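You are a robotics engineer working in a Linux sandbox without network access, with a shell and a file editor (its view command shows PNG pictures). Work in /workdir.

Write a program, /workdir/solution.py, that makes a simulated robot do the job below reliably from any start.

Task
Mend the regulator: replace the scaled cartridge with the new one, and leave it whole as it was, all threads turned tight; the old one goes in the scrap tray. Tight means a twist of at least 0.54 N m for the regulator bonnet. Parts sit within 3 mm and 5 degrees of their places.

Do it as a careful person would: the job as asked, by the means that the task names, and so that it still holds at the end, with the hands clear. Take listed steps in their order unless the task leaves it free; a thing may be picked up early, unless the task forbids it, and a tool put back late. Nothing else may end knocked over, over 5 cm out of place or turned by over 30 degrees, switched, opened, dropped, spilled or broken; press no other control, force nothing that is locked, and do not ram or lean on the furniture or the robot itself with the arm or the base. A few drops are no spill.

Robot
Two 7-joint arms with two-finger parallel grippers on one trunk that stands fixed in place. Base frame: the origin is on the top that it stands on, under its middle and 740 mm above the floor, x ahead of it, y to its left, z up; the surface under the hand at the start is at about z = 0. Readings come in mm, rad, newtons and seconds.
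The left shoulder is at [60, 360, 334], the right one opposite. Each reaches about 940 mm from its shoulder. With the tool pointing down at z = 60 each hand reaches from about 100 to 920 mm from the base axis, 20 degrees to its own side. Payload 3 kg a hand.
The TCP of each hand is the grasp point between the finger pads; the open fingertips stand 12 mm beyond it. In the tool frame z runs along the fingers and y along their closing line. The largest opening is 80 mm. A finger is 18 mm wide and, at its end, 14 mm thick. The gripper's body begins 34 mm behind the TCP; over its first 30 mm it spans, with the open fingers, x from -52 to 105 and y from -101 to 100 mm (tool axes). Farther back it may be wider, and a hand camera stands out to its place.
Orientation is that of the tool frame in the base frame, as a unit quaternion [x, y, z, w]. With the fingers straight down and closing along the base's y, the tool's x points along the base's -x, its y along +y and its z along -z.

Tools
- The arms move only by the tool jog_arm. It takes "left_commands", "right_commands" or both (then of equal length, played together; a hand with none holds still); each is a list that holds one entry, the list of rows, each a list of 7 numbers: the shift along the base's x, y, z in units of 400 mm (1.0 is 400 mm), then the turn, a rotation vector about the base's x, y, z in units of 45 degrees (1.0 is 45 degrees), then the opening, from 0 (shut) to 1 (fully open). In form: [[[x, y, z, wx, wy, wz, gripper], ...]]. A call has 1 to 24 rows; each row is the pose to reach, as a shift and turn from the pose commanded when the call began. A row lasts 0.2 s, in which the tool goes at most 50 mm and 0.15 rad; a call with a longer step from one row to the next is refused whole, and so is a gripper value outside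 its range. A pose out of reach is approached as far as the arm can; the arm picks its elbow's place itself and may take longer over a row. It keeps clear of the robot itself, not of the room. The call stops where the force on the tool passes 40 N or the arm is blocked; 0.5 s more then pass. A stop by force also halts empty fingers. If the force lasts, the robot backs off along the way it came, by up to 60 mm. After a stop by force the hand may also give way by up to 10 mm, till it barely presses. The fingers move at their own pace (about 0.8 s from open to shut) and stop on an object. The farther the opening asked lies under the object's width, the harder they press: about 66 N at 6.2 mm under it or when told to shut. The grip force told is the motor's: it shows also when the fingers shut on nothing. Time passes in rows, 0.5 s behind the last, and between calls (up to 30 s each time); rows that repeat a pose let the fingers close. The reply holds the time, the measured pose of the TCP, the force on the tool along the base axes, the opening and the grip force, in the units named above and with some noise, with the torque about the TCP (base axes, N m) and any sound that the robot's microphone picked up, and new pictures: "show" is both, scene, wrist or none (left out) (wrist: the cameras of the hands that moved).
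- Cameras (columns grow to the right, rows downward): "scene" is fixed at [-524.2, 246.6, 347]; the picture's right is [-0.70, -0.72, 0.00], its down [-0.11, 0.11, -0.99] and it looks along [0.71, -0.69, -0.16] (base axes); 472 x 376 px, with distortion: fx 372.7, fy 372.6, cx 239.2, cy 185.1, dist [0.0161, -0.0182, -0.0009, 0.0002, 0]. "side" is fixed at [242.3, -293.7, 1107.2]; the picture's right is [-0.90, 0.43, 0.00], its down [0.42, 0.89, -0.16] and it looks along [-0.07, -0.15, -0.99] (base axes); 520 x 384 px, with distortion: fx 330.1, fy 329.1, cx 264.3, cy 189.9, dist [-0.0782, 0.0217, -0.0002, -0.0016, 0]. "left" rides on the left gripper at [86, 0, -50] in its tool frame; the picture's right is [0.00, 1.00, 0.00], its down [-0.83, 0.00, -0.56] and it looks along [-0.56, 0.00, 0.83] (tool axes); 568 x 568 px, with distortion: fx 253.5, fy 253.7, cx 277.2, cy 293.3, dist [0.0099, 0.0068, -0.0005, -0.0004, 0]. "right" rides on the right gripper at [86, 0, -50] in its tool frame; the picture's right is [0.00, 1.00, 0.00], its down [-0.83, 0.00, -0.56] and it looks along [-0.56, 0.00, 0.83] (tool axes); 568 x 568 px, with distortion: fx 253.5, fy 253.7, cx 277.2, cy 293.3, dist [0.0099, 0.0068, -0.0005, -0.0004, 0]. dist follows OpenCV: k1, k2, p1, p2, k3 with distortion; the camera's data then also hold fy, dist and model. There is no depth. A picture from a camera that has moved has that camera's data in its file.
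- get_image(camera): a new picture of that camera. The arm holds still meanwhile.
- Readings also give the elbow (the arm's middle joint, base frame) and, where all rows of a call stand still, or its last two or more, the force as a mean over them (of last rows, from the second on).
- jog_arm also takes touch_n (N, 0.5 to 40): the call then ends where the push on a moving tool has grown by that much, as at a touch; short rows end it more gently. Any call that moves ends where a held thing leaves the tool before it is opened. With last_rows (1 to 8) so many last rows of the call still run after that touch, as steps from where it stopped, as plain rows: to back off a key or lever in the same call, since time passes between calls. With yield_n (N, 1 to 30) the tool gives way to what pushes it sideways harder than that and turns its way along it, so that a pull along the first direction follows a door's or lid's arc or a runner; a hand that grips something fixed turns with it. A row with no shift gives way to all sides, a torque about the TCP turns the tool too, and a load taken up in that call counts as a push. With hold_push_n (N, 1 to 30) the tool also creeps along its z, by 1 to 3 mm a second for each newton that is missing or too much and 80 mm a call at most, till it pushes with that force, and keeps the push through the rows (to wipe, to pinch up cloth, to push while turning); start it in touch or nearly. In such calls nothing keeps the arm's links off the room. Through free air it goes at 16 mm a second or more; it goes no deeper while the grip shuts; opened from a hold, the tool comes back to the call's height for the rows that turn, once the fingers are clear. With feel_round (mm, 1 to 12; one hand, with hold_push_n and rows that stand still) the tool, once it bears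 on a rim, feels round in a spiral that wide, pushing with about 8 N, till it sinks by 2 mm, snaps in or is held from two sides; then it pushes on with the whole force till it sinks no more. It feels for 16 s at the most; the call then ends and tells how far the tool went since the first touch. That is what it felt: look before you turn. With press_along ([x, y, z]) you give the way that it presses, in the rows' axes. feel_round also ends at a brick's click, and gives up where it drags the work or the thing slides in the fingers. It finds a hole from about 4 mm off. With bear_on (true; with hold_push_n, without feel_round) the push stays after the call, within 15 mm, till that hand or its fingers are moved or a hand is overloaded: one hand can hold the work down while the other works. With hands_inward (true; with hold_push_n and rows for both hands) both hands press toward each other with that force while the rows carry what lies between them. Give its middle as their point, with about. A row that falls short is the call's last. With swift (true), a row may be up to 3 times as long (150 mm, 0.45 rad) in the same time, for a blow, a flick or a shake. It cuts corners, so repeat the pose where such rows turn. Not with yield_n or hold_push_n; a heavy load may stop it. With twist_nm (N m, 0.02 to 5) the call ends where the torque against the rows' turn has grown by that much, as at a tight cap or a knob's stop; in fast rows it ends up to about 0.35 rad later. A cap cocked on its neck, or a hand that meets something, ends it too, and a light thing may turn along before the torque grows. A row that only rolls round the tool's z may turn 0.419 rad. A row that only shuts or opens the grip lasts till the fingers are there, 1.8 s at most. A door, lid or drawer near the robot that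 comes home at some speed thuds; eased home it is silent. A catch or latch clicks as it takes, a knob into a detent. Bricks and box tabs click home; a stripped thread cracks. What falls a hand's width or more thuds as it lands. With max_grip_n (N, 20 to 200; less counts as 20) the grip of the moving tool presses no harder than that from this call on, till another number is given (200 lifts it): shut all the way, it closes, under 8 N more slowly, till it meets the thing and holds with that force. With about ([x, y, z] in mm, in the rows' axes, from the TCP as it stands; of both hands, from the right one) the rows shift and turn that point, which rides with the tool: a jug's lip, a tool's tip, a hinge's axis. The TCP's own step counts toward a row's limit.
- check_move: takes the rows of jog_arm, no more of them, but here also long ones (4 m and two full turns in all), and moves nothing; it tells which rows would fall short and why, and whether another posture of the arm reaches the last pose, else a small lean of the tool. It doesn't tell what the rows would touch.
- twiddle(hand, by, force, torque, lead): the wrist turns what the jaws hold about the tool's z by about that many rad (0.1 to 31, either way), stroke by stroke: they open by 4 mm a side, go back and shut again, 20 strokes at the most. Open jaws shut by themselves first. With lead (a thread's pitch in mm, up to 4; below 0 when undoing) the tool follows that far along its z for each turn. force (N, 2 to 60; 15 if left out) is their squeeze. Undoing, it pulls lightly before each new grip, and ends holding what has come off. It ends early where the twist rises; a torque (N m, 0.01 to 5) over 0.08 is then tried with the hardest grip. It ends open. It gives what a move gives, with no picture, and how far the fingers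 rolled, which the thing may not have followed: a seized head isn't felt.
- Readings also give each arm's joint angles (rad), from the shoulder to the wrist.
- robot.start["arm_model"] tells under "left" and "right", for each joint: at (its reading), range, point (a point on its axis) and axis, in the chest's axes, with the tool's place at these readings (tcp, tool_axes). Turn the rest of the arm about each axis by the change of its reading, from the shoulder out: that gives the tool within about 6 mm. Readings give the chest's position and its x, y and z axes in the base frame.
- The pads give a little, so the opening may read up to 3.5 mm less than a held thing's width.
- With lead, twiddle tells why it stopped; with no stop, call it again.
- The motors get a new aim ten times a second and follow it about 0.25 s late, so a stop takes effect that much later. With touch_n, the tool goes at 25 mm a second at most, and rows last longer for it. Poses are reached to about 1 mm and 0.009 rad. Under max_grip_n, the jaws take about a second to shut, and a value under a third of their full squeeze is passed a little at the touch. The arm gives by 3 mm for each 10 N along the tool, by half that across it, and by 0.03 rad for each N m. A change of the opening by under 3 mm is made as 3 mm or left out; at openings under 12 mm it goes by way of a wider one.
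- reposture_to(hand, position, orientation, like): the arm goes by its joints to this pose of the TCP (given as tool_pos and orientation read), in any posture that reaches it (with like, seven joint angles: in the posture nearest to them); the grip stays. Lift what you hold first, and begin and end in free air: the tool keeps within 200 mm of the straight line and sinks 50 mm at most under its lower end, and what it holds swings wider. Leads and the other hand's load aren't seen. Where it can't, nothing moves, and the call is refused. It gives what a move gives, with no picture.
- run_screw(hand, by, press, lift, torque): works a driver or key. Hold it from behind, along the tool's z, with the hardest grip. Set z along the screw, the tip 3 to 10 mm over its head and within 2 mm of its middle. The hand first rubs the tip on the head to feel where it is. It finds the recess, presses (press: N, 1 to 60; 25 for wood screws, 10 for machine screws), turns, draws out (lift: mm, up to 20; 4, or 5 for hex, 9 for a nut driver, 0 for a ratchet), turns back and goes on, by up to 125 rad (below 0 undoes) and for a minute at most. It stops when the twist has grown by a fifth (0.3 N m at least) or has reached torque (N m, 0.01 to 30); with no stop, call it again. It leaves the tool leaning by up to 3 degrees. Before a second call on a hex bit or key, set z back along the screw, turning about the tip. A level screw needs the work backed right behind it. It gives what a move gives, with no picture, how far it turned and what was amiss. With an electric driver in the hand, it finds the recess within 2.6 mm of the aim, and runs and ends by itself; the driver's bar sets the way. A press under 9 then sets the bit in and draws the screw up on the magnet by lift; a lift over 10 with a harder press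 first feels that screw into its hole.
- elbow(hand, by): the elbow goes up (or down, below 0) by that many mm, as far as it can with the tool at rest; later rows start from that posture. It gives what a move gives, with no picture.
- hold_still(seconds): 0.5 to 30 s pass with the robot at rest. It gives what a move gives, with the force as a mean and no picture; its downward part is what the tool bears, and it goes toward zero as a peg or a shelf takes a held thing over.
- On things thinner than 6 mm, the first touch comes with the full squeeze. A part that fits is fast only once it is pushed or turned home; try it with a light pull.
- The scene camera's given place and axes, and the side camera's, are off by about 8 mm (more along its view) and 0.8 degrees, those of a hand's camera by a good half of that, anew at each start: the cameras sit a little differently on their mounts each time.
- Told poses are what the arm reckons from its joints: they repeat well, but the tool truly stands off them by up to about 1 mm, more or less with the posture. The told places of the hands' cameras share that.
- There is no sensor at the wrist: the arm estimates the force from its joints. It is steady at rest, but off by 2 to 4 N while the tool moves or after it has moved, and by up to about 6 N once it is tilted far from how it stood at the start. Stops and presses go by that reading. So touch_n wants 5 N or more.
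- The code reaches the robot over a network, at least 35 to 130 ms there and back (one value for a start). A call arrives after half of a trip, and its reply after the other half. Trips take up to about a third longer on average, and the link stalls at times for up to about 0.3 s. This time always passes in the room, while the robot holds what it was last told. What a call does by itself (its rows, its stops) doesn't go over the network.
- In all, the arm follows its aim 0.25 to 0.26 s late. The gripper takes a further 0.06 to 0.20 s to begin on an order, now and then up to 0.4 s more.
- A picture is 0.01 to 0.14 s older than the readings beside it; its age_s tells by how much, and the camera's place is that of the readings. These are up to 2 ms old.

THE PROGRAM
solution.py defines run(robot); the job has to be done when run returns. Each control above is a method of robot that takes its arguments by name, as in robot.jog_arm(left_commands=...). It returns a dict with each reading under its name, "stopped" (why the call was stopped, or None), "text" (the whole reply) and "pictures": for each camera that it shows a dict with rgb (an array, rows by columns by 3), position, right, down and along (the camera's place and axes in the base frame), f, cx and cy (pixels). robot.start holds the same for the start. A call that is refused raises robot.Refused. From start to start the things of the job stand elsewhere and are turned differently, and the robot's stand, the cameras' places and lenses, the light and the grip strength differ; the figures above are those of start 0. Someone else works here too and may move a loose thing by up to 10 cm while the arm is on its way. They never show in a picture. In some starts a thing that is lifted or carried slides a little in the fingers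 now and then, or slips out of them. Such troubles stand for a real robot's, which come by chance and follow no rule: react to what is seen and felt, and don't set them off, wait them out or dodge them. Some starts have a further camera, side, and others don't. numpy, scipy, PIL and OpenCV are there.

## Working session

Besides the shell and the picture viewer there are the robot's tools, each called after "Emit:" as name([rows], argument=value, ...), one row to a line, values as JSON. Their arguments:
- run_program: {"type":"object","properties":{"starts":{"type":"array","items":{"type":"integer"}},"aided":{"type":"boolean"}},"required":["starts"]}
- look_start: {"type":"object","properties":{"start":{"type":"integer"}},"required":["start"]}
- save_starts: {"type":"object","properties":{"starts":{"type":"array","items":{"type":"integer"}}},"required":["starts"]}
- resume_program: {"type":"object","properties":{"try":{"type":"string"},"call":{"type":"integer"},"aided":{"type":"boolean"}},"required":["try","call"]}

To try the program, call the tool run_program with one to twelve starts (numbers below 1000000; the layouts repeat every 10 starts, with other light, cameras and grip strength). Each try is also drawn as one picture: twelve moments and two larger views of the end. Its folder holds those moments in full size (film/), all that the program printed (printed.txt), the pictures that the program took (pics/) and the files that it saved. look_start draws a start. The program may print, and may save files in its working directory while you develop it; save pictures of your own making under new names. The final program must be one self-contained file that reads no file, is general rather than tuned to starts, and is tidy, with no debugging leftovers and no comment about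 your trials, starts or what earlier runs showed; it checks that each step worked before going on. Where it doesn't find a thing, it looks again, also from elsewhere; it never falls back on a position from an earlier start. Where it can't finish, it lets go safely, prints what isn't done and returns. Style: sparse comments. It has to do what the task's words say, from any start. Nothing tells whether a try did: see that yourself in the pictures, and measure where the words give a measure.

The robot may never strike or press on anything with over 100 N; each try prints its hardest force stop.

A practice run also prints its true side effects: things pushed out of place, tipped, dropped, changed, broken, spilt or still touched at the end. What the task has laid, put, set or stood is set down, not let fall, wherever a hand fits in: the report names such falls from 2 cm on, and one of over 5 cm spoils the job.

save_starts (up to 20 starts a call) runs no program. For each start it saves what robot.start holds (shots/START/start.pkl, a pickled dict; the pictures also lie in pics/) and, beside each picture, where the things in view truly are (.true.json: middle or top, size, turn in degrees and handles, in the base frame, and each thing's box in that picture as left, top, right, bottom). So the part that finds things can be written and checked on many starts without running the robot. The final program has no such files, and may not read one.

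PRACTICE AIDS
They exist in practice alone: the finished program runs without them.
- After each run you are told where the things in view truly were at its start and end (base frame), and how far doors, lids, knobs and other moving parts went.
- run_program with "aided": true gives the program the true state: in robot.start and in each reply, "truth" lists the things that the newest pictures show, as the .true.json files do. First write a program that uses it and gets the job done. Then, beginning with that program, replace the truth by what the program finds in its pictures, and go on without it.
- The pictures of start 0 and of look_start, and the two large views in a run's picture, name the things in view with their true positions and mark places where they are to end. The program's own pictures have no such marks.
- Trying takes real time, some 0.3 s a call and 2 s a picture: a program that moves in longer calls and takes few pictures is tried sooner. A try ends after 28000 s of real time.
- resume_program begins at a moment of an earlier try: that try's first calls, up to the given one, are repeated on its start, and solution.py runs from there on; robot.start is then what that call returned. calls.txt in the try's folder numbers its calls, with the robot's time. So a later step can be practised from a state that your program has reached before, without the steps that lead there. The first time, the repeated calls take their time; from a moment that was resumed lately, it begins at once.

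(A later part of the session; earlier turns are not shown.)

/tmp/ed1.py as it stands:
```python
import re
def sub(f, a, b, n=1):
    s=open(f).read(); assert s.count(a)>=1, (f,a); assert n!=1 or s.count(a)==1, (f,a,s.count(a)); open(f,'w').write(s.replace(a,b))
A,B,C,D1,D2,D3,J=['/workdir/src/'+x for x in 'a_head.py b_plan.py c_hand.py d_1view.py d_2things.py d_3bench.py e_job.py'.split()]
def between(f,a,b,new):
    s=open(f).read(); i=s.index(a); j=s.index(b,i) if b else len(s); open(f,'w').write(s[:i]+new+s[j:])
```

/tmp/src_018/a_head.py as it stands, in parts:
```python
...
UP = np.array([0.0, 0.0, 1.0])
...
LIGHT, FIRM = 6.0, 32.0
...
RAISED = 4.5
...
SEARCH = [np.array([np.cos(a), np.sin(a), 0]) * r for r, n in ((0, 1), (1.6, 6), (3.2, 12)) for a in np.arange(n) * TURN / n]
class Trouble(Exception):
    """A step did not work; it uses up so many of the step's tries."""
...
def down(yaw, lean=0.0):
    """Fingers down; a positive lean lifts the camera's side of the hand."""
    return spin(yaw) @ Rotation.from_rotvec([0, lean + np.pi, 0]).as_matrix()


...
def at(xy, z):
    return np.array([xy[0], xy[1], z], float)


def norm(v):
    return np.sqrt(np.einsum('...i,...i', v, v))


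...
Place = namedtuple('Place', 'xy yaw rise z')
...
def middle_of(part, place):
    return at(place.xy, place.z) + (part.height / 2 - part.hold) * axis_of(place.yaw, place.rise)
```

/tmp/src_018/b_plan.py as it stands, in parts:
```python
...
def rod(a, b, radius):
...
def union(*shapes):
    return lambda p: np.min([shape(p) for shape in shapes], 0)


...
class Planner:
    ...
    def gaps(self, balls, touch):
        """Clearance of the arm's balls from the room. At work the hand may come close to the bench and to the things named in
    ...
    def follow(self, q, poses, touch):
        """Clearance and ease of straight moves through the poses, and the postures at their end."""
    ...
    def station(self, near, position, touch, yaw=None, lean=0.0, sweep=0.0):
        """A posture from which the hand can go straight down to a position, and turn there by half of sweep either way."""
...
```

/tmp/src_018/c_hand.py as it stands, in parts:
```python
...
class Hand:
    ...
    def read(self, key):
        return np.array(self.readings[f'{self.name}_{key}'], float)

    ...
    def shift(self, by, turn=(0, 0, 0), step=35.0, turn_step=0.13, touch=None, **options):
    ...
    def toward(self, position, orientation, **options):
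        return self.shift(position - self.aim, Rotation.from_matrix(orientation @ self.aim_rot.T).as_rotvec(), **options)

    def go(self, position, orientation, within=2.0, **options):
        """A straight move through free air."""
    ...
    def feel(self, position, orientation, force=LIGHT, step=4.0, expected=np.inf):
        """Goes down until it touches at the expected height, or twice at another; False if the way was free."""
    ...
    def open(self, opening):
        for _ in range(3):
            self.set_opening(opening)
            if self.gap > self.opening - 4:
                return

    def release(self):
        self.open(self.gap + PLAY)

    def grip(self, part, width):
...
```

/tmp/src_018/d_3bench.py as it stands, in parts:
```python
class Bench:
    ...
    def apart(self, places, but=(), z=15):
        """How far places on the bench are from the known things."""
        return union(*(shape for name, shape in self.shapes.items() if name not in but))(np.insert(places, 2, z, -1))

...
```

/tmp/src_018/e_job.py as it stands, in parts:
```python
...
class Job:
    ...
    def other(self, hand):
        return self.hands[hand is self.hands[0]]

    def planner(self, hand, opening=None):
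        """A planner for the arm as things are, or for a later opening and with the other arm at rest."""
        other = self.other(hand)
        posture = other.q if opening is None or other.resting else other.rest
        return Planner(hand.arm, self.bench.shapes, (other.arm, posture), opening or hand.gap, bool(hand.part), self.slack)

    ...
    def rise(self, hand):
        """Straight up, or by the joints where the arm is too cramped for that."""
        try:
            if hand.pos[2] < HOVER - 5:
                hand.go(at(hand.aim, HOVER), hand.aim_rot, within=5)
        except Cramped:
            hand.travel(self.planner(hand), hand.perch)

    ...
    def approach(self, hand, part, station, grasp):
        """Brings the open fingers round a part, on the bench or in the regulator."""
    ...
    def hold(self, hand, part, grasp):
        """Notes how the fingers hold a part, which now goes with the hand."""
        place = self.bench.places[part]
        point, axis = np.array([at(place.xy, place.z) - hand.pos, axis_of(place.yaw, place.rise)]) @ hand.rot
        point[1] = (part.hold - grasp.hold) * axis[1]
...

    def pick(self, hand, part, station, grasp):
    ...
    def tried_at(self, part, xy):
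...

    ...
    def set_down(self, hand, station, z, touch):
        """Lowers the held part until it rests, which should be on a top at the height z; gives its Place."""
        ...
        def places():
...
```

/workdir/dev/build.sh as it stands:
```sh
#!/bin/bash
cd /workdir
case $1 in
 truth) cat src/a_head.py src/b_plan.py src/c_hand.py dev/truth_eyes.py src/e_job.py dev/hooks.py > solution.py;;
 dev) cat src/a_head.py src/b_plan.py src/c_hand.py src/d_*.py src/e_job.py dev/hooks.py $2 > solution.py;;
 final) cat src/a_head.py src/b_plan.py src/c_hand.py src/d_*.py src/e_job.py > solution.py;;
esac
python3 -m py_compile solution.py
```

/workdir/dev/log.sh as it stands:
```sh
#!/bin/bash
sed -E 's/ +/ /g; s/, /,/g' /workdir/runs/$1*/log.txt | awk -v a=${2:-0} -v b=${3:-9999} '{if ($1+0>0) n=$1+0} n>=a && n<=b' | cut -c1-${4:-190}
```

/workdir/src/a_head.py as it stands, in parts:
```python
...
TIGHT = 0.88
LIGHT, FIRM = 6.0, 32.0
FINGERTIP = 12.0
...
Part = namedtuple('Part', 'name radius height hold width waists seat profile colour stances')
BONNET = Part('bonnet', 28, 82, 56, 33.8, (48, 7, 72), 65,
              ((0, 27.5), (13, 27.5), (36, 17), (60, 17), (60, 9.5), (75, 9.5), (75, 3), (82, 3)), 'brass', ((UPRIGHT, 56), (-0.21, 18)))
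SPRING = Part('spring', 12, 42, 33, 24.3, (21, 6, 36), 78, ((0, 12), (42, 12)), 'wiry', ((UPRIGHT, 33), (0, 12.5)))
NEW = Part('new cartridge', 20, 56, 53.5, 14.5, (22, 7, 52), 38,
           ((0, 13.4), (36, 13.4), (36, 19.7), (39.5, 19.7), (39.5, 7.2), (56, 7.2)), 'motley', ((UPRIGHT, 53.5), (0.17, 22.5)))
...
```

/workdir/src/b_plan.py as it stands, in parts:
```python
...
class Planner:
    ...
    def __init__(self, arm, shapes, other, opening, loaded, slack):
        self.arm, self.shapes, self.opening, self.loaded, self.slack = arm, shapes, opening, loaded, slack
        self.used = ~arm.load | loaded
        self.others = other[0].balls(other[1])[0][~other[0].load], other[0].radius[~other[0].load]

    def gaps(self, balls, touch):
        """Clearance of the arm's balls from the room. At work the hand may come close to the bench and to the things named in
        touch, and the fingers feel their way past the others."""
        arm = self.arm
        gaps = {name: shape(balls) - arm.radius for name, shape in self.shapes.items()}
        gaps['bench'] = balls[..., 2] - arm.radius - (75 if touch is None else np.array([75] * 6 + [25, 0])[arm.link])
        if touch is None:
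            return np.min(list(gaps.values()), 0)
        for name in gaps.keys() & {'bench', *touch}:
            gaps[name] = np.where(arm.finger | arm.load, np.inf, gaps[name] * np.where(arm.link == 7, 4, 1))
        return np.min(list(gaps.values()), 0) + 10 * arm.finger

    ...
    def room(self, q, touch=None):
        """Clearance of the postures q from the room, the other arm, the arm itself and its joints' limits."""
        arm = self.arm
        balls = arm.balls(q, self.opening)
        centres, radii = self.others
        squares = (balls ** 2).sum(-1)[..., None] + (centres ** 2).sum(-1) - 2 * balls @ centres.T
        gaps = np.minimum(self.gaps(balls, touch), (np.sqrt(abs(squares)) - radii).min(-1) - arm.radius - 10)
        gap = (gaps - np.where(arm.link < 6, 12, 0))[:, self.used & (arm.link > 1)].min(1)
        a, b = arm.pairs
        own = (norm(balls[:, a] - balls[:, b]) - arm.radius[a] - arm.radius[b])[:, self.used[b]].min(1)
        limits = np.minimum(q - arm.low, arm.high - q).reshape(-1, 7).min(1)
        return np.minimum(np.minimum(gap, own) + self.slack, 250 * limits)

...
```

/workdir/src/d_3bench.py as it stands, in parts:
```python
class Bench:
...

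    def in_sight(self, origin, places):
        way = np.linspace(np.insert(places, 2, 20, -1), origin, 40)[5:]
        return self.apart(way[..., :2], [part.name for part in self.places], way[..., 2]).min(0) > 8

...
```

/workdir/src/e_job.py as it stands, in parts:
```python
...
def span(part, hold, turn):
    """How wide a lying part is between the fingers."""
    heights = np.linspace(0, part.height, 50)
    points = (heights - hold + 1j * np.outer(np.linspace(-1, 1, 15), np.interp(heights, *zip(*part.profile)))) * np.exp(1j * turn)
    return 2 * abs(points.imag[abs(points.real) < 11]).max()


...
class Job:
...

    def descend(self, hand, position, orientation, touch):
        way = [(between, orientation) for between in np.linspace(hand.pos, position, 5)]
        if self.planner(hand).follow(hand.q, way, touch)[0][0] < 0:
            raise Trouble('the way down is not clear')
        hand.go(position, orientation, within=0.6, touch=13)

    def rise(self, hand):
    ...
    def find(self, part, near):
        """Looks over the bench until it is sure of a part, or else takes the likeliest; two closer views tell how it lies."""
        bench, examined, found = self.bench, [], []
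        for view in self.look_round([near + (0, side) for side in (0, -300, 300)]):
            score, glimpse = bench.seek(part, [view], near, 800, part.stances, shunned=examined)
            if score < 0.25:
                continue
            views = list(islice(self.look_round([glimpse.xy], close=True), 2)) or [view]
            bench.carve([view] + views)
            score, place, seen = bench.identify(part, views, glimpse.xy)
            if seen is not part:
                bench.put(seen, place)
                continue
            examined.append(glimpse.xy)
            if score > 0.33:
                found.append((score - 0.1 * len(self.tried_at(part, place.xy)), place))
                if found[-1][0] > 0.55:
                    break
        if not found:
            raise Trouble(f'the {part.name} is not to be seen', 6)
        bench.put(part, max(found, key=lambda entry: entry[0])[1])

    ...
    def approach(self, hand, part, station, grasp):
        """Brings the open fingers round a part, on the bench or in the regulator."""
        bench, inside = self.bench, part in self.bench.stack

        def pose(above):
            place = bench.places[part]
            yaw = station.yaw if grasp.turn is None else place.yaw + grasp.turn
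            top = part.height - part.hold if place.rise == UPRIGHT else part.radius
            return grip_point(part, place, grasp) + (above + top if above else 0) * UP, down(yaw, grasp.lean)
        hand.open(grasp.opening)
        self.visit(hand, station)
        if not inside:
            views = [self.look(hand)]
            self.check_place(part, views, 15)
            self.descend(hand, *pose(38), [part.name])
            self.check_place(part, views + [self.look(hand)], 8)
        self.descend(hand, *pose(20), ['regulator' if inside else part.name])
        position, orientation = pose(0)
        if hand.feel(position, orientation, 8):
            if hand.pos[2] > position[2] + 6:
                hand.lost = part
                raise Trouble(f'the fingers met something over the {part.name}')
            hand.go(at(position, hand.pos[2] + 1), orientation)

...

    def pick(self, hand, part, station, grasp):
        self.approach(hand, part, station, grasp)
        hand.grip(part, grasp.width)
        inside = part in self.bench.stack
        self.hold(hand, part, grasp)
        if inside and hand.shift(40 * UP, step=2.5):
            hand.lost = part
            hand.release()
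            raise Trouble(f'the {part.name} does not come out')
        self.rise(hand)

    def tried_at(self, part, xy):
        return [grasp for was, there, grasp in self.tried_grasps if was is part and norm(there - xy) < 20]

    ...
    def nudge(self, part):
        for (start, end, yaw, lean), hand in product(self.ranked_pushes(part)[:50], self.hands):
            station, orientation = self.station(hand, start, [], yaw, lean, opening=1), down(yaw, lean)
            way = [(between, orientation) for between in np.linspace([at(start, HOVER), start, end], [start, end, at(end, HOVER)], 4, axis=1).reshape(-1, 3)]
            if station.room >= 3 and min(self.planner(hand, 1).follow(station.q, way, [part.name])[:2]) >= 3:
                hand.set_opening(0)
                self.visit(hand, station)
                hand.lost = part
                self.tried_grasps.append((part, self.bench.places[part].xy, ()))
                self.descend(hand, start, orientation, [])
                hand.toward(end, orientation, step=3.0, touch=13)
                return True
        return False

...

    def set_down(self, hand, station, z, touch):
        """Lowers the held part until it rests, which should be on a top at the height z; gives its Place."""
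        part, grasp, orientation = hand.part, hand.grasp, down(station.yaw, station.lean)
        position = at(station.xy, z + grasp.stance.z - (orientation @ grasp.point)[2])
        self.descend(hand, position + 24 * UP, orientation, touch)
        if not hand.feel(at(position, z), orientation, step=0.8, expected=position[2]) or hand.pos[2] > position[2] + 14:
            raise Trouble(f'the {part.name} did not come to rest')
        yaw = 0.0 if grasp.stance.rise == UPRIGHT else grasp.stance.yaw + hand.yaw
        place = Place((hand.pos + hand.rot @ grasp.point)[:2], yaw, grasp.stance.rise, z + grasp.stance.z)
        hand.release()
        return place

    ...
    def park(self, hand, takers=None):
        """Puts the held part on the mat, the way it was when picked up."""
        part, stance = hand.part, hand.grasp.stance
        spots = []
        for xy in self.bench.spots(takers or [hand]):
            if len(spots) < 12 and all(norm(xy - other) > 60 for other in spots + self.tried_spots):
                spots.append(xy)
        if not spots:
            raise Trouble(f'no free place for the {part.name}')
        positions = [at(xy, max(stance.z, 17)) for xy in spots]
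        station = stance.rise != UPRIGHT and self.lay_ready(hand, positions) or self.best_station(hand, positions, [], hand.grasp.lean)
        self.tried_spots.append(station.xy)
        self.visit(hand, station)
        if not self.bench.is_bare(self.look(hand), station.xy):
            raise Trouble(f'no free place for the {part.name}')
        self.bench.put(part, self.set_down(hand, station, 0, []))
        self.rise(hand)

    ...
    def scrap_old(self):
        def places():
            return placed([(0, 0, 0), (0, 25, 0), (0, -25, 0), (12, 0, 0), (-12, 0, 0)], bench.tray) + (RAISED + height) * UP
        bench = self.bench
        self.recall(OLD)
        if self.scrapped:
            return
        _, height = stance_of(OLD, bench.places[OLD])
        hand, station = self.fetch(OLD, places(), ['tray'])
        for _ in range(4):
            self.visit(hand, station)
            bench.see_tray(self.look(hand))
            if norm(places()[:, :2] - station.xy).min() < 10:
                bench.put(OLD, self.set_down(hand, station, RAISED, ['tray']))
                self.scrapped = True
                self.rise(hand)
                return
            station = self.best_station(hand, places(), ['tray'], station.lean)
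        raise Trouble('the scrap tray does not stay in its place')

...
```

```bash
cd /workdir; python3 - <<'EOF'
exec(open('/tmp/ed1.py').read())
sub(B,"""        self.arm, self.shapes, self.opening, self.loaded, self.slack = arm, shapes, opening, loaded, slack
""","""        self.arm, self.opening, self.loaded, self.slack = arm, opening, loaded, slack
        self.shapes = {**shapes, 'bases': union(*(rod(at(each.shoulder, 70), at(each.shoulder, 150), 94) for each in (arm, other[0])))}
""")
sub(B,"""        touch, and the fingers feel their way past the others.\"\"\"""","""        touch, and the fingers and their load feel their way past the others.\"\"\"""")
sub(B,"gaps[name] = np.where(arm.finger | arm.load, np.inf,","gaps[name] = np.where(arm.finger, np.inf,")
sub(B,"return np.min(list(gaps.values()), 0) + 10 * arm.finger","return np.where(arm.load, np.inf, np.min(list(gaps.values()), 0) + 10 * arm.finger)")
sub(B,".min(-1) - arm.radius - 10)",".min(-1) - arm.radius - 22)")
sub(A,"(48, 7, 72)","(48, 7, 75)")
sub(A,"(22, 7, 52)","(22, 7, 54)")
sub(J,"abs(points.real) < 11]","abs(points.real) < 13]")
sub(J,"""    def descend(self, hand, position, orientation, touch):
        way = [(between, orientation) for between in np.linspace(hand.pos, position, 5)]
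        if self.planner(hand).follow(hand.q, way, touch)[0][0] < 0:
            raise Trouble('the way down is not clear')
        hand.go(position, orientation, within=0.6, touch=13)
""","""    def check_way(self, hand, position, orientation, touch):
        way = [(between, orientation) for between in np.linspace(hand.pos, position, 5)]
        if self.planner(hand).follow(hand.q, way, touch)[0][0] < 0:
            raise Trouble('the way down is not clear')

    def descend(self, hand, position, orientation, touch):
        self.check_way(hand, position, orientation, touch)
        hand.go(position, orientation, within=0.6, touch=BUMP)
""")
sub(J,"hand.toward(end, orientation, step=3.0, touch=13)","hand.toward(end, orientation, step=3.0, touch=BUMP)")
sub(A,"LIGHT, FIRM = 6.0, 32.0","LIGHT, BUMP, FIRM = 6.0, 13.0, 32.0")
sub(J,"""                hand.lost = part
                raise Trouble(f'the fingers met something over the {part.name}')""","""                hand.lost = part
                hand.open(hand.opening + 8)
                raise Trouble(f'the fingers met something over the {part.name}')""")
between(J,"    def pick(self","    def tried_at","""    def pick(self, hand, part, station, grasp):
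        \"\"\"A part on the bench is drawn a little away from what it may lean on.\"\"\"
        self.approach(hand, part, station, grasp)
        hand.grip(part, grasp.width)
        inside, away = part in self.bench.stack, self.bench.way_out(part)
        self.hold(hand, part, grasp)
        if hand.shift(40 * UP, step=2.5) if inside else hand.shift(25 * UP + away, touch=BUMP + 4):
            hand.lost = part
            hand.release()
            raise Trouble(f'the {part.name} is stuck')
        self.rise(hand)

""")
sub(D3,"    def in_sight(self","""    def way_out(self, part):
        \"\"\"The small shift that takes a part farthest from the things that it is close to.\"\"\"
        shifts = 2 * np.array(SEARCH)
        rooms = self.apart((middle_of(part, self.places[part]) + shifts)[:, :2], [part.name])
        return shifts[np.argmax(np.minimum(rooms, part.height / 2 + 8))]

    def in_sight(self""")
between(J,"    def set_down(self","        yaw = 0.0 if","""    def set_down(self, hand, station, z, touch, within):
        \"\"\"Lowers the held part until it rests, which should be on a top at the height z; gives its Place.\"\"\"
        part, grasp, orientation = hand.part, hand.grasp, down(station.yaw, station.lean)
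        position = at(station.xy, z + grasp.stance.z - (orientation @ grasp.point)[2])
        self.check_way(hand, position + 24 * UP, orientation, touch)
        early = hand.feel(position + 24 * UP, orientation, BUMP, 35.0)
        if not (early or hand.feel(at(position, z), orientation, step=0.8, expected=position[2])) or hand.pos[2] > position[2] + within:
            raise Trouble(f'the {part.name} did not come to rest')
""")
sub(J,"self.set_down(hand, station, 0, []))","self.set_down(hand, station, 0, [], part.height))")
sub(J,"self.set_down(hand, station, RAISED, ['tray']))","self.set_down(hand, station, RAISED, ['tray'], 14))")
sub(J,"""    def tried_at(self, part, xy):
        return [grasp for was, there, grasp in self.tried_grasps if was is part and norm(there - xy) < 20]""","""    def tried_at(self, part, xy, within=20):
        return [grasp for was, there, grasp in self.tried_grasps if was is part and norm(there - xy) < within]""")
sub(J,"len(self.tried_at(part, place.xy)), place))","len(self.tried_at(part, place.xy, 50)), place))")
EOF
cat /tmp/m7.py | head -40; cat /tmp/m2.py | head -40
```

```text
exec(open('/tmp/m2.py').read())
import sys
SL=[0]
if 0:
    _room,_hr=Planner.room,Planner.hand_room
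    _g=Planner.gaps
    def room(s,q,touch=None):
        arm=s.arm
        return np.minimum(_room(s,q,touch)+SL[0],250*np.minimum(q-arm.low,arm.high-q).reshape(-1,7).min(1))
    Planner.room=room; Planner.hand_room=lambda s,*a: _hr(s,*a)+SL[0]
cases=[('102',OLD,(374,-198),np.radians(41),{}),('108',BONNET,(157,-235),1.05,{}),('109',OLD,(16,-64),np.radians(-101),{}),('111',SPRING,(435,-96),np.radians(94),{BONNET:(430,-137)}),('101',OLD,(462,-185),np.radians(63),{})]
for s,part,xy,yaw,others in cases[int(sys.argv[1])::2]:
    job=setup('017_start'+s,(8,9,10)); b=job.bench; picks=[]; stub(job,picks)
    L=[l for l in open('/workdir/runs/017_start%s/log.txt'%s)]
    k=max(i for i,l in enumerate(L) if 'FIND '+part.name in l)
    F=[l for l in L[:k] if 'find_part '+part.name in l][-2:]; l=max(F,key=lambda l:float(l.split(part.name)[1].split()[0]))
    v=np.array(l[l.index('[')+1:l.index(']')].split(),float)
    for p,q in others.items(): b.put(p,Place(np.array(q,float),0,UPRIGHT,p.hold))
    for SL[0] in (0,):
        job.tried_grasps=[]; b.put(part,Place(v[:2],v[2],*part.stances[1])); t=time.time(); n=len(picks)
        goals=[at(b.tray,22)] if part is OLD else [at(b.regulator,part.seat+part.hold)]
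        G=job.ranked_grasps(part,[part.name])
        try: job.lift(part,goals,['tray' if part is OLD else 'regulator']); r='ok %.0f %s'%(picks[-1][2].room,np.round(picks[-1][3][:1]+picks[-1][3][2:5],1))
        except Trouble as e: r='NO' if len(picks)==n else 'nudge'
        _print(s,part.name,v,'slack',SL[0],len(G),r,'%.0fs'%(time.time()-t),flush=True)
    if part is not OLD:
        h=job.hands[1]; b.take(part)
        for yaw in (0,1,2):
            g=loose(part,part.height/2,50,yaw,0.0)._replace(stance=Place(xy,yaw,*part.stances[1])); h.part,h.grasp=part,g
            spots=[]
            for q in b.spots(job.hands):
                if len(spots)<12 and all(norm(q-o)>60 for o in spots): spots.append(q)
            t=time.time(); st=job.lay_ready(h,[at(q,17) for q in spots]); h.part=None
            b.put(part,Place(st.xy,st.yaw+yaw,*part.stances[1])); t=time.time()-t
            c=job.choose_grasp(part,goals,['regulator']); b.take(part)
            _print('   lay',st.xy,'%.0f %.0fs'%(st.room,t),c[0].name,c[1][3:6],c[2].room,c[3] and c[3].room)
__name__='x'; exec(open('/tmp/mock.py').read())
def t2(job,part,xy,yaw,z=0,st=1):
    t=time.time(); job.tried_grasps=[]; s=part.stances[st]; job.bench.put(part,Place(np.array(xy,float),yaw,s[0],s[1]+z))
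    goals=[at(job.bench.tray,22)] if part is OLD else [at(job.bench.regulator,part.seat+part.hold)]
    n=len(job.ranked_grasps(part,[part.name])); t1=time.time()-t
    try: r=job.lift(part,goals,['tray' if part is OLD else 'regulator'])[1]; r=r and r.room
    except Trouble as e: r=e
    _print(part.name,xy,yaw,r,n,'%.1fs %.1fs'%(t1,time.time()-t),flush=True); job.bench.take(part)
def why(job,part,xy,yaw,z=0,top=8):
    s=part.stances[1]; place=Place(np.array(xy,float),yaw,s[0],s[1]+z); job.bench.put(part,place); out=[]
    for g in grasps(part,place):
        pl=job.planner(job.main,g.opening); S=dict(pl.shapes); P=grip_point(part,place,g),down(place.yaw+g.turn,g.lean)
        r=pl.hand_room(*P,[part.name]); d={}
        for k in S:
            pl.shapes={k:S[k]}; d[k]=round(pl.hand_room(*P,[part.name]))
        pl.shapes={}; b=round(pl.hand_room(*P,[part.name]))
        out.append((round(r,1),np.round([g.hold,g.opening,g.turn,g.lean],1).tolist(),b,{k:v for k,v in d.items() if v<min(b,15)}))
    for o in sorted(out,key=lambda o:-o[0])[:top]: _print(*o)
    job.bench.take(part)
def stub(job,picks):
    job.pick=lambda *a: picks.append(a)
    job.visit=lambda h,st: picks.append((h,None,st)); job.descend=lambda *a: None
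    for h in job.hands: h.set_opening=lambda *a: None; h.toward=lambda e,*a,**k: _print('      nudge',picks[-1][0].name,'%.0f'%picks[-1][2].room,np.round(picks[-1][2].xy),np.round(e),picks[-1][2].lean)
```

```bash
cd /workdir; dev/build.sh dev; cat /tmp/mock.py | head -30; (timeout 500 python3 /tmp/m7.py 0 > /tmp/m7a.txt 2>&1 & timeout 500 python3 /tmp/m7.py 1 > /tmp/m7b.txt 2>&1; wait); cat /tmp/m7a.txt /tmp/m7b.txt
```

```text
# smoke test: replays the survey of an old run, then plans grasps of lying parts
import sys, os, glob, pickle, numpy as np
os.chdir('/tmp'); os.makedirs('mk',exist_ok=True); os.chdir('mk')
exec(open('/workdir/solution.py').read())
import time
def setup(d,more=()):
    d='/workdir/runs/'+d
    start=pickle.load(open(d+'/p00.pkl','rb'))
    class R:
        Refused=KeyError
        def __init__(s): s.start=start
    job=Job(R())
    def view(i):
        p=pickle.load(open(d+'/p%02d.pkl'%i,'rb')); job.hands[0].readings.update(p['read']); return View(p['pic'],job.hands[p['cam']=='left'],job.hands)
    job.views+=[view(i) for i in range(1,5)]
    for h in job.hands: h.rest=h.q
    SPY.append(type('S',(),{'n':0}))
    job.survey(); st,job.main=job.choose_main()
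    job.pick=lambda *a: _print('   pick',a[0].name,'%.0f'%a[2].room,a[3][:6]); job.park=lambda *a: None
    for p in (BONNET,SPRING,OLD): job.bench.take(p)
    job.bench.carve([view(i) for i in more])
    return job
def test(job,part,xy,yaw):
    t=time.time(); job.bench.put(part,Place(np.array(xy,float),yaw,*part.stances[1]))
    try: r=job.fetch(part,at(job.bench.regulator,part.seat+part.hold)[None],['regulator'])[1].room
    except Trouble as e: r=e
    _print(part.name,xy,yaw,r,'%.1fs'%(time.time()-t)); job.bench.take(part)
if __name__=='__main__':
    job=setup('014_start54',(12,13,14)); test(job,NEW,(388.5,-422),3.27)
    job=setup('014_start43',(14,15,16)); test(job,SPRING,(475,218),0); test(job,SPRING,(451,218),np.pi); test(job,OLD,(478,80),0.2)
102 old cartridge [ 394.92 -212.06    5.63    0.17] slack 0 0 ok 3 [28.  80.   1.2  0.1] 5s
109 old cartridge [ -5.2  -75.2    3.6    0.17] slack 0 6 ok 7 [28.  70.   4.7 -0.6] 30s
101 old cartridge [ 477.93 -204.05    5.56    0.17] slack 0 19 ok 9 [28.  80.   1.2 -0.5] 7s
108 bonnet [ 158.03 -233.88    1.05   -0.21] slack 0 0 NO 23s
   lay [208.  -8.] 21 1s left (3.141592653589793, -0.3, 1.4807963267948965) 35.00565638381454 27.293982520114568
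   lay [208.  -8.] 22 5s left (3.141592653589793, -0.3, 1.4807963267948965) 38.101713075051265 27.679652029077005
   lay [208.  -8.] 23 1s left (3.141592653589793, -0.3, 1.4807963267948965) 35.04949921146593 26.986022648000585
111 spring [422.92 -95.93   3.14   0.  ] slack 0 0 ok 4 [36.  50.8 -0.4  0.5] 5s
   lay [400. 248.] 38 1s left (3.141592653589793, -0.3, 1.2707963267948965) 76.79078819808831 42.15205816104205
   lay [400. 248.] 47 1s left (3.141592653589793, -0.3, 1.2707963267948965) 76.7910789057824 42.23119216654925
   lay [400. 248.] 47 1s left (3.141592653589793, -0.3, 1.2707963267948965) 76.79110926103294 42.43350024407533
```

```bash
cd /workdir; rm -rf /tmp/src_019; cp -r src /tmp/src_019; dev/build.sh dev; grep -c INJECT solution.py; rm -f runs/01[0-4]_*/p*.pkl.tmp; df -h /workdir /tmp | tail -2
```

```text
0
/dev/vda        252G  9.3G   72G  12% /
/dev/vda        252G  9.3G   72G  12% /
```

Emit:
run_program(starts=[72,73,74,75,76,77,78,79,80,81,82,83])

```text
start 72: the program ran to its end; ended at 621 s after 246 calls; force stops 0; side effects: none; picture: runs/019_start72/film.png
truly, at the start (base frame, mm): new cartridge middle [148.0, -189.0, 28.0], turned -4.0 degrees; regulator bonnet middle [301.0, -200.0, 106.0], turned -90.0 degrees; scrap tray top [74.0, -704.0, 4.0], turned -114.0 degrees; leaflet middle [495.0, -120.0, 133.0], turned -80.0 degrees; bonnet spanner middle [221.0, -471.0, 22.0], turned 2.0 degrees; tool rest middle [220.0, -471.0, 10.0], turned 2.0 degrees; diaphragm box middle [661.0, 300.0, 30.0], turned -86.0 degrees
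truly, at the end (base frame, mm): new cartridge middle [302.0, -200.0, 66.0], turned 23.0 degrees; regulator spring middle [301.0, -201.0, 99.0], turned -88.0 degrees; regulator bonnet middle [301.0, -200.0, 106.0], turned 88.0 degrees; scaled cartridge middle [75.0, -700.0, 32.0], turned 127.0 degrees; scrap tray top [74.0, -704.0, 4.0], turned -114.0 degrees
END t621 calls 246 cpu 60

start 73: the program ran to its end; ended at 604 s after 242 calls; force stops 0; side effects: none; picture: runs/019_start73/film.png
truly, at the start (base frame, mm): new cartridge middle [165.0, 62.0, 28.0], turned -28.0 degrees; regulator bonnet middle [301.0, 50.0, 106.0], turned -90.0 degrees; scrap tray top [116.0, -109.0, 4.0], turned 89.0 degrees; leaflet middle [583.0, 70.0, 133.0], turned -90.0 degrees; diaphragm box middle [661.0, 550.0, 30.0], turned -86.0 degrees; bonnet spanner middle [451.0, -310.0, 22.0], turned 0.0 degrees; tool rest middle [451.0, -310.0, 10.0], turned 0.0 degrees
truly, at the end (base frame, mm): new cartridge middle [301.0, 50.0, 66.0], turned -41.0 degrees; regulator spring middle [302.0, 50.0, 99.0], turned 146.0 degrees; regulator bonnet middle [301.0, 50.0, 106.0], turned 16.0 degrees; scaled cartridge middle [119.0, -112.0, 32.0], turned -124.0 degrees; scrap tray top [116.0, -109.0, 4.0], turned 89.0 degrees
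END t604 calls 242 cpu 55

start 74: the program ran to its end; ended at 607 s after 239 calls; force stops 1, the hardest at 50 N; side effects: none; picture: runs/019_start74/film.png
truly, at the start (base frame, mm): new cartridge middle [382.0, -282.0, 28.0], turned -160.0 degrees; regulator bonnet middle [301.0, -150.0, 106.0], turned -90.0 degrees; scrap tray top [169.0, -615.0, 4.0], turned -129.0 degrees; leaflet middle [557.0, -92.0, 133.0], turned -82.0 degrees; bonnet spanner middle [320.0, -425.0, 22.0], turned -20.0 degrees; tool rest middle [320.0, -425.0, 10.0], turned -20.0 degrees; scrap tray middle [169.0, -615.0, 13.0], turned -129.0 degrees
truly, at the end (base frame, mm): new cartridge middle [301.0, -150.0, 66.0], turned -159.0 degrees; regulator bonnet middle [301.0, -150.0, 106.0], turned 2.0 degrees; scaled cartridge middle [156.0, -631.0, 32.0], turned 132.0 degrees; scrap tray top [169.0, -615.0, 4.0], turned -129.0 degrees; inlet strainer middle [166.0, 750.0, 12.0], turned -90.0 degrees
189 screw_on>fit>feel stopped in row 14 (left hand): the force on the tool passed its limit at 50 N (the readings are from after the stop); the commande
END t606 calls 239 cpu 58

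start 75: the program ran to its end; ended at 612 s after 238 calls; force stops 0; side effects: none; picture: runs/019_start75/film.png
truly, at the start (base frame, mm): new cartridge middle [358.0, -70.0, 28.0], turned 161.0 degrees; regulator bonnet middle [301.0, 150.0, 106.0], turned -90.0 degrees; scrap tray top [73.0, -172.0, 4.0], turned -96.0 degrees; leaflet middle [506.0, 62.0, 133.0], turned -90.0 degrees; bonnet spanner middle [465.0, -234.0, 22.0], turned -20.0 degrees; tool rest middle [465.0, -234.0, 10.0], turned -20.0 degrees
truly, at the end (base frame, mm): new cartridge middle [301.0, 151.0, 66.0], turned -151.0 degrees; regulator bonnet middle [301.0, 150.0, 106.0], turned -106.0 degrees; scaled cartridge middle [74.0, -148.0, 32.0], turned -72.0 degrees; scrap tray top [73.0, -172.0, 4.0], turned -96.0 degrees
END t612 calls 238 cpu 57

start 76: the program ran to its end; ended at 634 s after 252 calls; force stops 0; side effects: none; picture: runs/019_start76/film.png
truly, at the start (base frame, mm): new cartridge middle [293.0, 193.0, 28.0], turned 113.0 degrees; regulator bonnet middle [201.0, 150.0, 106.0], turned -90.0 degrees; scrap tray top [64.0, -172.0, 4.0], turned -81.0 degrees; leaflet middle [518.0, 69.0, 133.0], turned -91.0 degrees; diaphragm box middle [561.0, 650.0, 30.0], turned -86.0 degrees
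truly, at the end (base frame, mm): new cartridge middle [201.0, 151.0, 66.0], turned 98.0 degrees; regulator bonnet middle [201.0, 150.0, 106.0], turned -152.0 degrees; scaled cartridge middle [72.0, -171.0, 32.0], turned -7.0 degrees; scrap tray top [64.0, -172.0, 4.0], turned -81.0 degrees
END t634 calls 252 cpu 68

start 77: the program ran to its end; ended at 609 s after 265 calls; force stops 0; side effects: none; picture: runs/019_start77/film.png
truly, at the start (base frame, mm): new cartridge middle [246.0, -85.0, 28.0], turned -39.0 degrees; regulator bonnet middle [99.0, -50.0, 106.0], turned 90.0 degrees; scrap tray top [346.0, 278.0, 4.0], turned 72.0 degrees
truly, at the end (base frame, mm): new cartridge middle [99.0, -50.0, 66.0], turned -139.0 degrees; regulator bonnet middle [99.0, -50.0, 106.0], turned 142.0 degrees; scaled cartridge middle [340.0, 252.0, 32.0], turned -116.0 degrees; scrap tray top [346.0, 278.0, 4.0], turned 72.0 degrees
135 fit_new>fit>visit>travel REFUSED it found no way there; nothing moved
END t609 calls 264 cpu 57

start 78: the program ran to its end; ended at 644 s after 259 calls; force stops 0; side effects: none; picture: runs/019_start78/film.png
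truly, at the start (base frame, mm): new cartridge middle [270.0, -399.0, 28.0], turned -41.0 degrees; regulator bonnet middle [251.0, -200.0, 106.0], turned -90.0 degrees; scrap tray top [68.0, -679.0, 4.0], turned -69.0 degrees; bonnet spanner middle [302.0, -494.0, 22.0], turned 8.0 degrees; leaflet middle [460.0, -60.0, 133.0], turned -69.0 degrees; tool rest middle [302.0, -494.0, 10.0], turned 8.0 degrees
truly, at the end (base frame, mm): new cartridge middle [251.0, -200.0, 66.0], turned 81.0 degrees; regulator spring middle [251.0, -201.0, 99.0], turned -55.0 degrees; regulator bonnet middle [251.0, -200.0, 106.0], turned 4.0 degrees; scaled cartridge middle [72.0, -680.0, 32.0], turned 152.0 degrees; scrap tray top [68.0, -679.0, 4.0], turned -69.0 degrees
122 TROUBLE the new cartridge has been moved
END t644 calls 259 cpu 62

start 79: the program ran to its end; ended at 622 s after 246 calls; force stops 1, the hardest at 40 N; side effects: none; picture: runs/019_start79/film.png
truly, at the start (base frame, mm): new cartridge middle [266.0, -399.0, 28.0], turned -122.0 degrees; regulator bonnet middle [251.0, -200.0, 106.0], turned -90.0 degrees; scrap tray top [-7.0, -605.0, 4.0], turned -108.0 degrees; leaflet middle [502.0, -213.0, 133.0], turned -97.0 degrees; bonnet spanner middle [224.0, -613.0, 22.0], turned 22.0 degrees
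truly, at the end (base frame, mm): new cartridge middle [251.0, -200.0, 66.0], turned -159.0 degrees; regulator spring middle [251.0, -201.0, 99.0], turned 178.0 degrees; regulator bonnet middle [251.0, -200.0, 106.0], turned 64.0 degrees; scaled cartridge middle [-5.0, -605.0, 32.0], turned 132.0 degrees; scrap tray top [-7.0, -605.0, 4.0], turned -108.0 degrees; bonnet spanner middle [224.0, -613.0, 22.0], turned 22.0 degrees; tool rest middle [224.0, -613.0, 10.0], turned 22.0 degrees
71 ark>set_down>release>open stopped in row 1 (left hand): the force on the tool passed its limit at 40 N (the readings are from after the stop); the commanded
END t622 calls 246 cpu 58

start 80: the program ran to its end; ended at 674 s after 284 calls; force stops 0; side effects: none; picture: runs/019_start80/film.png
truly, at the start (base frame, mm): new cartridge middle [287.0, -402.0, 28.0], turned -56.0 degrees; regulator bonnet middle [251.0, -200.0, 106.0], turned -90.0 degrees; scrap tray top [32.0, -604.0, 4.0], turned -87.0 degrees; leaflet middle [517.0, -283.0, 133.0], turned -71.0 degrees; bonnet spanner middle [238.0, -568.0, 22.0], turned -3.0 degrees; tool rest middle [238.0, -568.0, 10.0], turned -3.0 degrees; diaphragm box middle [611.0, 300.0, 30.0], turned -86.0 degrees
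truly, at the end (base frame, mm): new cartridge middle [251.0, -200.0, 66.0], turned -49.0 degrees; regulator bonnet middle [251.0, -200.0, 106.0], turned -152.0 degrees; scaled cartridge middle [31.0, -600.0, 32.0], turned 139.0 degrees; scrap tray top [32.0, -604.0, 4.0], turned -87.0 degrees; bonnet spanner middle [238.0, -568.0, 22.0], turned -3.0 degrees
111 scrap_old>visit>travel REFUSED it found no way there; nothing moved
201 fetch>lift>pick>rise>go stopped in row 4 (left hand): the held thing left the tool; the commanded pose is now the measured one
201 TROUBLE the bonnet slipped out of the fingers
END t674 calls 283 cpu 69

start 81: the program ran to its end; ended at 607 s after 245 calls; force stops 0; side effects: none; picture: runs/019_start81/film.png
truly, at the start (base frame, mm): new cartridge middle [194.0, -94.0, 28.0], turned -177.0 degrees; regulator bonnet middle [301.0, -150.0, 106.0], turned -90.0 degrees; scrap tray top [115.0, -646.0, 4.0], turned -89.0 degrees; bonnet spanner middle [289.0, -384.0, 22.0], turned 15.0 degrees; leaflet middle [561.0, -161.0, 133.0], turned -75.0 degrees; tool rest middle [289.0, -384.0, 10.0], turned 15.0 degrees; scrap tray middle [115.0, -646.0, 13.0], turned -89.0 degrees
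truly, at the end (base frame, mm): new cartridge middle [301.0, -150.0, 66.0], turned 151.0 degrees; regulator bonnet middle [301.0, -150.0, 106.0], turned -12.0 degrees; scaled cartridge middle [115.0, -652.0, 32.0], turned 138.0 degrees; scrap tray top [115.0, -646.0, 4.0], turned -89.0 degrees; inlet strainer middle [166.0, 750.0, 12.0], turned -90.0 degrees
END t607 calls 245 cpu 54

start 82: the program ran to its end; ended at 609 s after 242 calls; force stops 0; side effects: none; picture: runs/019_start82/film.png
truly, at the start (base frame, mm): new cartridge middle [148.0, -189.0, 28.0], turned -4.0 degrees; regulator bonnet middle [301.0, -200.0, 106.0], turned -90.0 degrees; scrap tray top [74.0, -704.0, 4.0], turned -114.0 degrees; leaflet middle [495.0, -120.0, 133.0], turned -80.0 degrees; bonnet spanner middle [221.0, -471.0, 22.0], turned 2.0 degrees; tool rest middle [220.0, -471.0, 10.0], turned 2.0 degrees
truly, at the end (base frame, mm): new cartridge middle [301.0, -200.0, 66.0], turned 22.0 degrees; regulator spring middle [301.0, -200.0, 99.0], turned -120.0 degrees; regulator bonnet middle [301.0, -200.0, 106.0], turned 6.0 degrees; scaled cartridge middle [76.0, -704.0, 32.0], turned -127.0 degrees; scrap tray top [74.0, -704.0, 4.0], turned -114.0 degrees
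END t609 calls 242 cpu 56

start 83: the program ran to its end; ended at 630 s after 246 calls; force stops 0; side effects: none; picture: runs/019_start83/film.png
truly, at the start (base frame, mm): new cartridge middle [165.0, 62.0, 28.0], turned -28.0 degrees; regulator bonnet middle [301.0, 50.0, 106.0], turned -90.0 degrees; scrap tray top [116.0, -109.0, 4.0], turned 89.0 degrees; leaflet middle [583.0, 70.0, 133.0], turned -90.0 degrees; bonnet spanner middle [451.0, -310.0, 22.0], turned 0.0 degrees; tool rest middle [451.0, -310.0, 10.0], turned 0.0 degrees
truly, at the end (base frame, mm): new cartridge middle [301.0, 50.0, 66.0], turned -49.0 degrees; regulator spring middle [302.0, 50.0, 99.0], turned 139.0 degrees; regulator bonnet middle [301.0, 50.0, 106.0], turned 48.0 degrees; scaled cartridge middle [119.0, -108.0, 32.0], turned -76.0 degrees; scrap tray top [116.0, -109.0, 4.0], turned 89.0 degrees
END t630 calls 246 cpu 57
```

```bash
cd /workdir; for n in 72 73 74 75 76 77 78 79 80 81 82 83; do echo -n "$n: "; grep 'tighten' runs/019_start$n/log.txt | tail -3 | sed -E 's/.* T ([-0-9.]+) g.*/\1/' | tr '\n' ' '; grep 'fit_spring>check_home>probe>feel' runs/019_start$n/log.txt | tail -1 | grep -o '\[[^]]*\]' | head -1; done; dev/log.sh 019_start74 186 193 150; dev/log.sh 019_start79 67 73 150
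```

```text
72: 0.69 0.83 0.96 [300.9, -200.8, 131.9]
73: 0.73 0.73 0.8 [301.3, 49.5, 132.3]
74: 0.74 0.85 0.96 [301.0, -150.1, 132.2]
75: 0.54 0.68 0.75 [301.7, 150.1, 132.1]
76: 0.54 1.06 1.06 [200.3, 150.5, 132.2]
77: 0.67 0.75 0.86 [99.2, -50.2, 132.4]
78: 0.75 0.88 0.97 [251.6, -200.2, 132.2]
79: 0.73 0.8 0.83 [250.7, -201.0, 132.7]
80: 0.85 0.87 0.95 [250.6, -199.9, 132.5]
81: 0.88 0.94 1.0 [300.5, -150.6, 133.2]
82: 0.76 0.83 0.93 [301.0, -199.9, 132.3]
83: 0.78 0.92 1.06 [301.4, 50.7, 132.4]
186 screw_on>fit>descend>go l t469 [300.9,-149.9,160.3] y-29.5 F [1.5,-0.9,2.6] T 0.06 g 33.8 
187 screw_on>fit>go l t470 [300.9,-149.9,160.5] y-29.5 F [1.6,-0.8,2.7] T 0.06 g 33.8 
188 screw_on>fit>feel l t475 [301.1,-149.5,139.1] y-29.5 F [0.2,-0.1,0.6] T 0.16 g 33.8 
!! 189 screw_on>fit>feel stopped in row 14 (left hand): the force on the tool passed its limit at 50 N (the readings are from after the stop); the com
189 screw_on>fit>feel l t478 [301.7,-150.4,127.1] y-29.5 F [0.6,0.4,0.6] T 0.14 g 34.0 STOP
190 screw_on>fit>release>open l t480 [301.6,-150.4,127.1] y-29.5 F [-0.2,1.0,3.8] T 0.05 g 57.8 
191 screw_on>fit>rise>go l t481 [301.5,-150.0,215.1] y-29.5 F [0.4,-0.6,2.4] T -0.03 g 57.8 
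192 screw_on>reach_bonnet>approach>open l t482 [301.6,-150.1,214.9] y-29.5 F [0.5,-0.6,2.2] T -0.03 g 57.8 
193 ew_on>reach_bonnet>approach>visit>travel l t484 [298.3,-146.8,209.7] y-86.8 F [0.2,-0.7,2.4] T 0.03 g 57.8 dev 0.01 
67 take_bonnet_off>park PIC p07 
68 take_bonnet_off>park>set_down>feel l t179 [272.3,56.3,80.3] y-82.3 F [0.0,0.0,-1.0] T 0.24 g 33.9 
69 take_bonnet_off>park>set_down>feel l t185 [272.4,55.7,62.9] y-82.3 F [1.4,0.1,-1.2] T 0.17 g 33.9 
70 take_bonnet_off>park>set_down>feel l t187 [271.8,55.8,56.5] y-82.3 F [1.1,0.2,-1.4] T 0.15 g 33.9 STOP
!! 71 ark>set_down>release>open stopped in row 1 (left hand): the force on the tool passed its limit at 40 N (the readings are from after the stop); t
71 ke_bonnet_off>park>set_down>release>open l t188 [272.0,55.7,56.5] y-82.3 F [1.0,0.7,0.1] T 0.1 g 57.9 STOP
72 take_bonnet_off>park>rise>go l t190 [271.2,56.4,214.9] y-82.3 F [0.2,1.2,1.1] T -0.08 g 58.1 
 # station l [ 251.03 -200.58 111. ] yaw -2.58 lean 0.00 sweep 0.0 room 57
 # station l [ 251.03 -200.58 111. ] yaw -2.58 lean 0.00 sweep 0.0 room 57
73 take_spring_out>lift>pick>approach>open l t193 cpu1.8 [271.3,56.3,214.9] y-82.3 F [0.3,1.2,1.1] T -0.06 g 48.1 
```

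View /workdir/runs/019_start80/film.png

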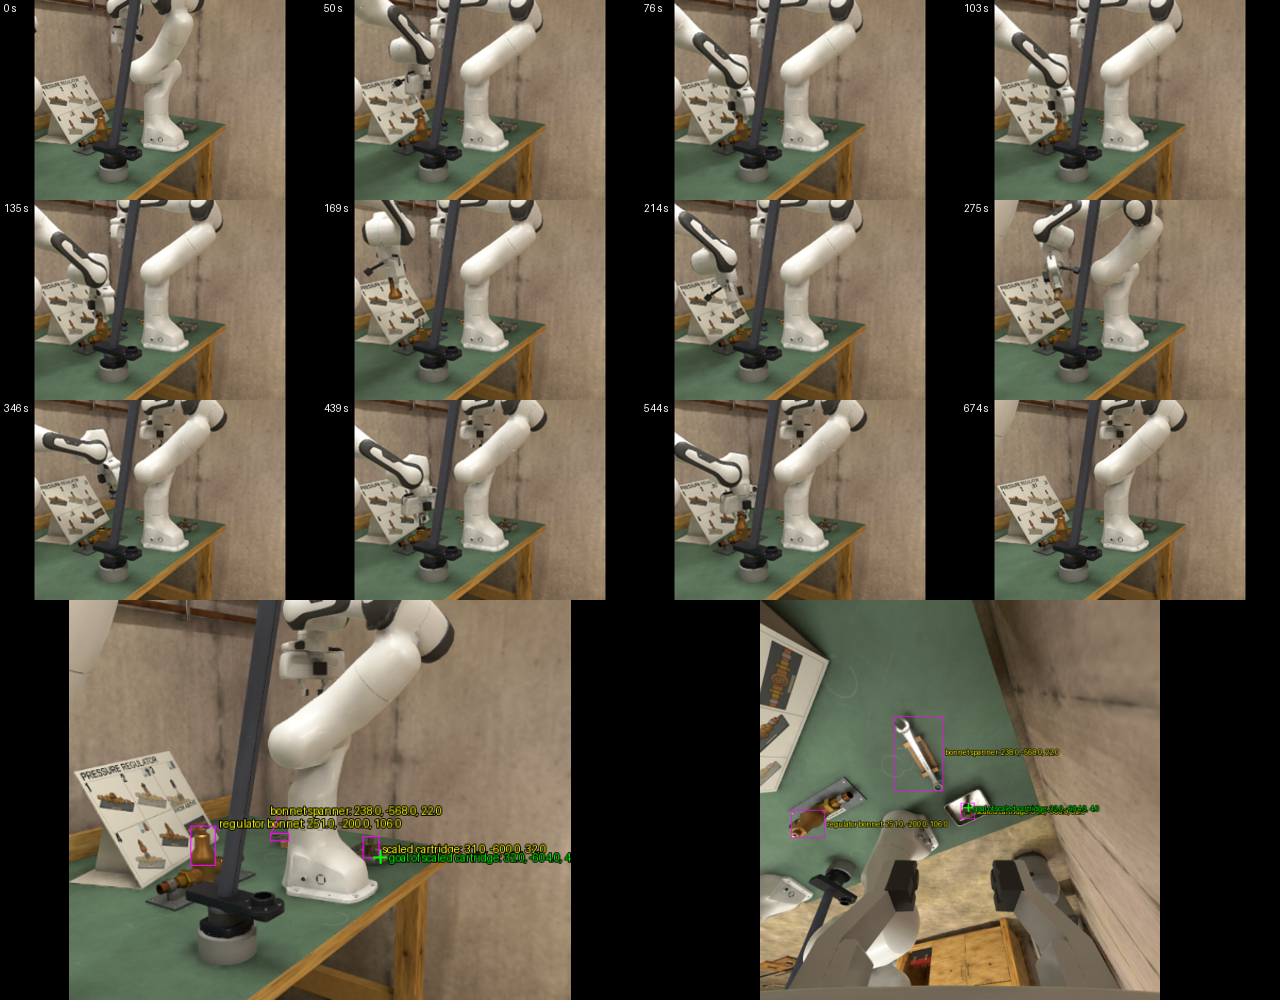

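```bash
cd /workdir; grep -H 'passed its limit at' runs/01[1-9]*/log.txt | grep -v TROUBLE | sed -E 's/runs\/(.*)\/log.txt:!! ([0-9]+) ([^ ]*) .* limit at ([0-9]+) N.*/\4 \1 \2 \3/' | sort -rn | head -40; ls -d runs/01[1-9]* | wc -l
```

```text
114 012_start40 101 >pick>approach>descend>go
111 012_start40 141 >pick>approach>descend>go
106 012_start40 106 >pick>approach>descend>go
86 012_start40 131 >pick>approach>descend>go
85 012_start40 111 >pick>approach>descend>go
84 012_start40 126 >pick>approach>descend>go
79 012_start40 96 >pick>approach>descend>go
76 011_start37 38 unscrew
72 018_start115 219 recover>_jr>go
69 012_start40 136 >pick>approach>descend>go
66 011_start37 54 unscrew
58 013_start44 178 screw_on>fit>feel
58 013_start25 70 et_off>park>set_down>feel
58 011_start37 157 fit_new>fit>feel
57 012_start40 91 >pick>approach>descend>go
53 018_start115 218 recover>_jr>go
53 011_start27 158 fit_new>fit>feel
51 011_start37 159 fit_new>fit>feel
50 019_start74 189 screw_on>fit>feel
50 018_start115 217 fetch>lift>pick>_jr>go
50 011_start37 34 unscrew
41 012_start40 121 >pick>approach>descend>go
40 019_start79 71 ark>set_down>release>open
40 018_start117 322 h>lift>pick>approach>feel
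40 018_start115 70 et_off>park>set_down>feel
40 017_start104 92 ng_out>park>set_down>feel
40 016_start65 70 et_off>park>set_down>feel
40 015_start43 151 scrap_old>set_down>feel
40 014_start57 141 set_down>release>open_for
40 014_start57 140 scrap_old>set_down>feel
40 014_start40 88 ng_out>park>set_down>feel
40 014_start25 89 ng_out>park>set_down>feel
40 013_start42 86 ng_out>park>set_down>feel
40 012_start49 84 ng_out>park>set_down>feel
40 012_start47 923 fit>feel
40 012_start47 1158 fit>feel
40 012_start40 116 >pick>approach>descend>go
40 012_start25 69 et_off>park>set_down>feel
40 011_start33 138 fit_new>fit>feel
40 011_start31 87 park>set_down>feel
108
```

```bash
cd /workdir; dev/build.sh dev dev/drop.py
```

```text
(no output)
```

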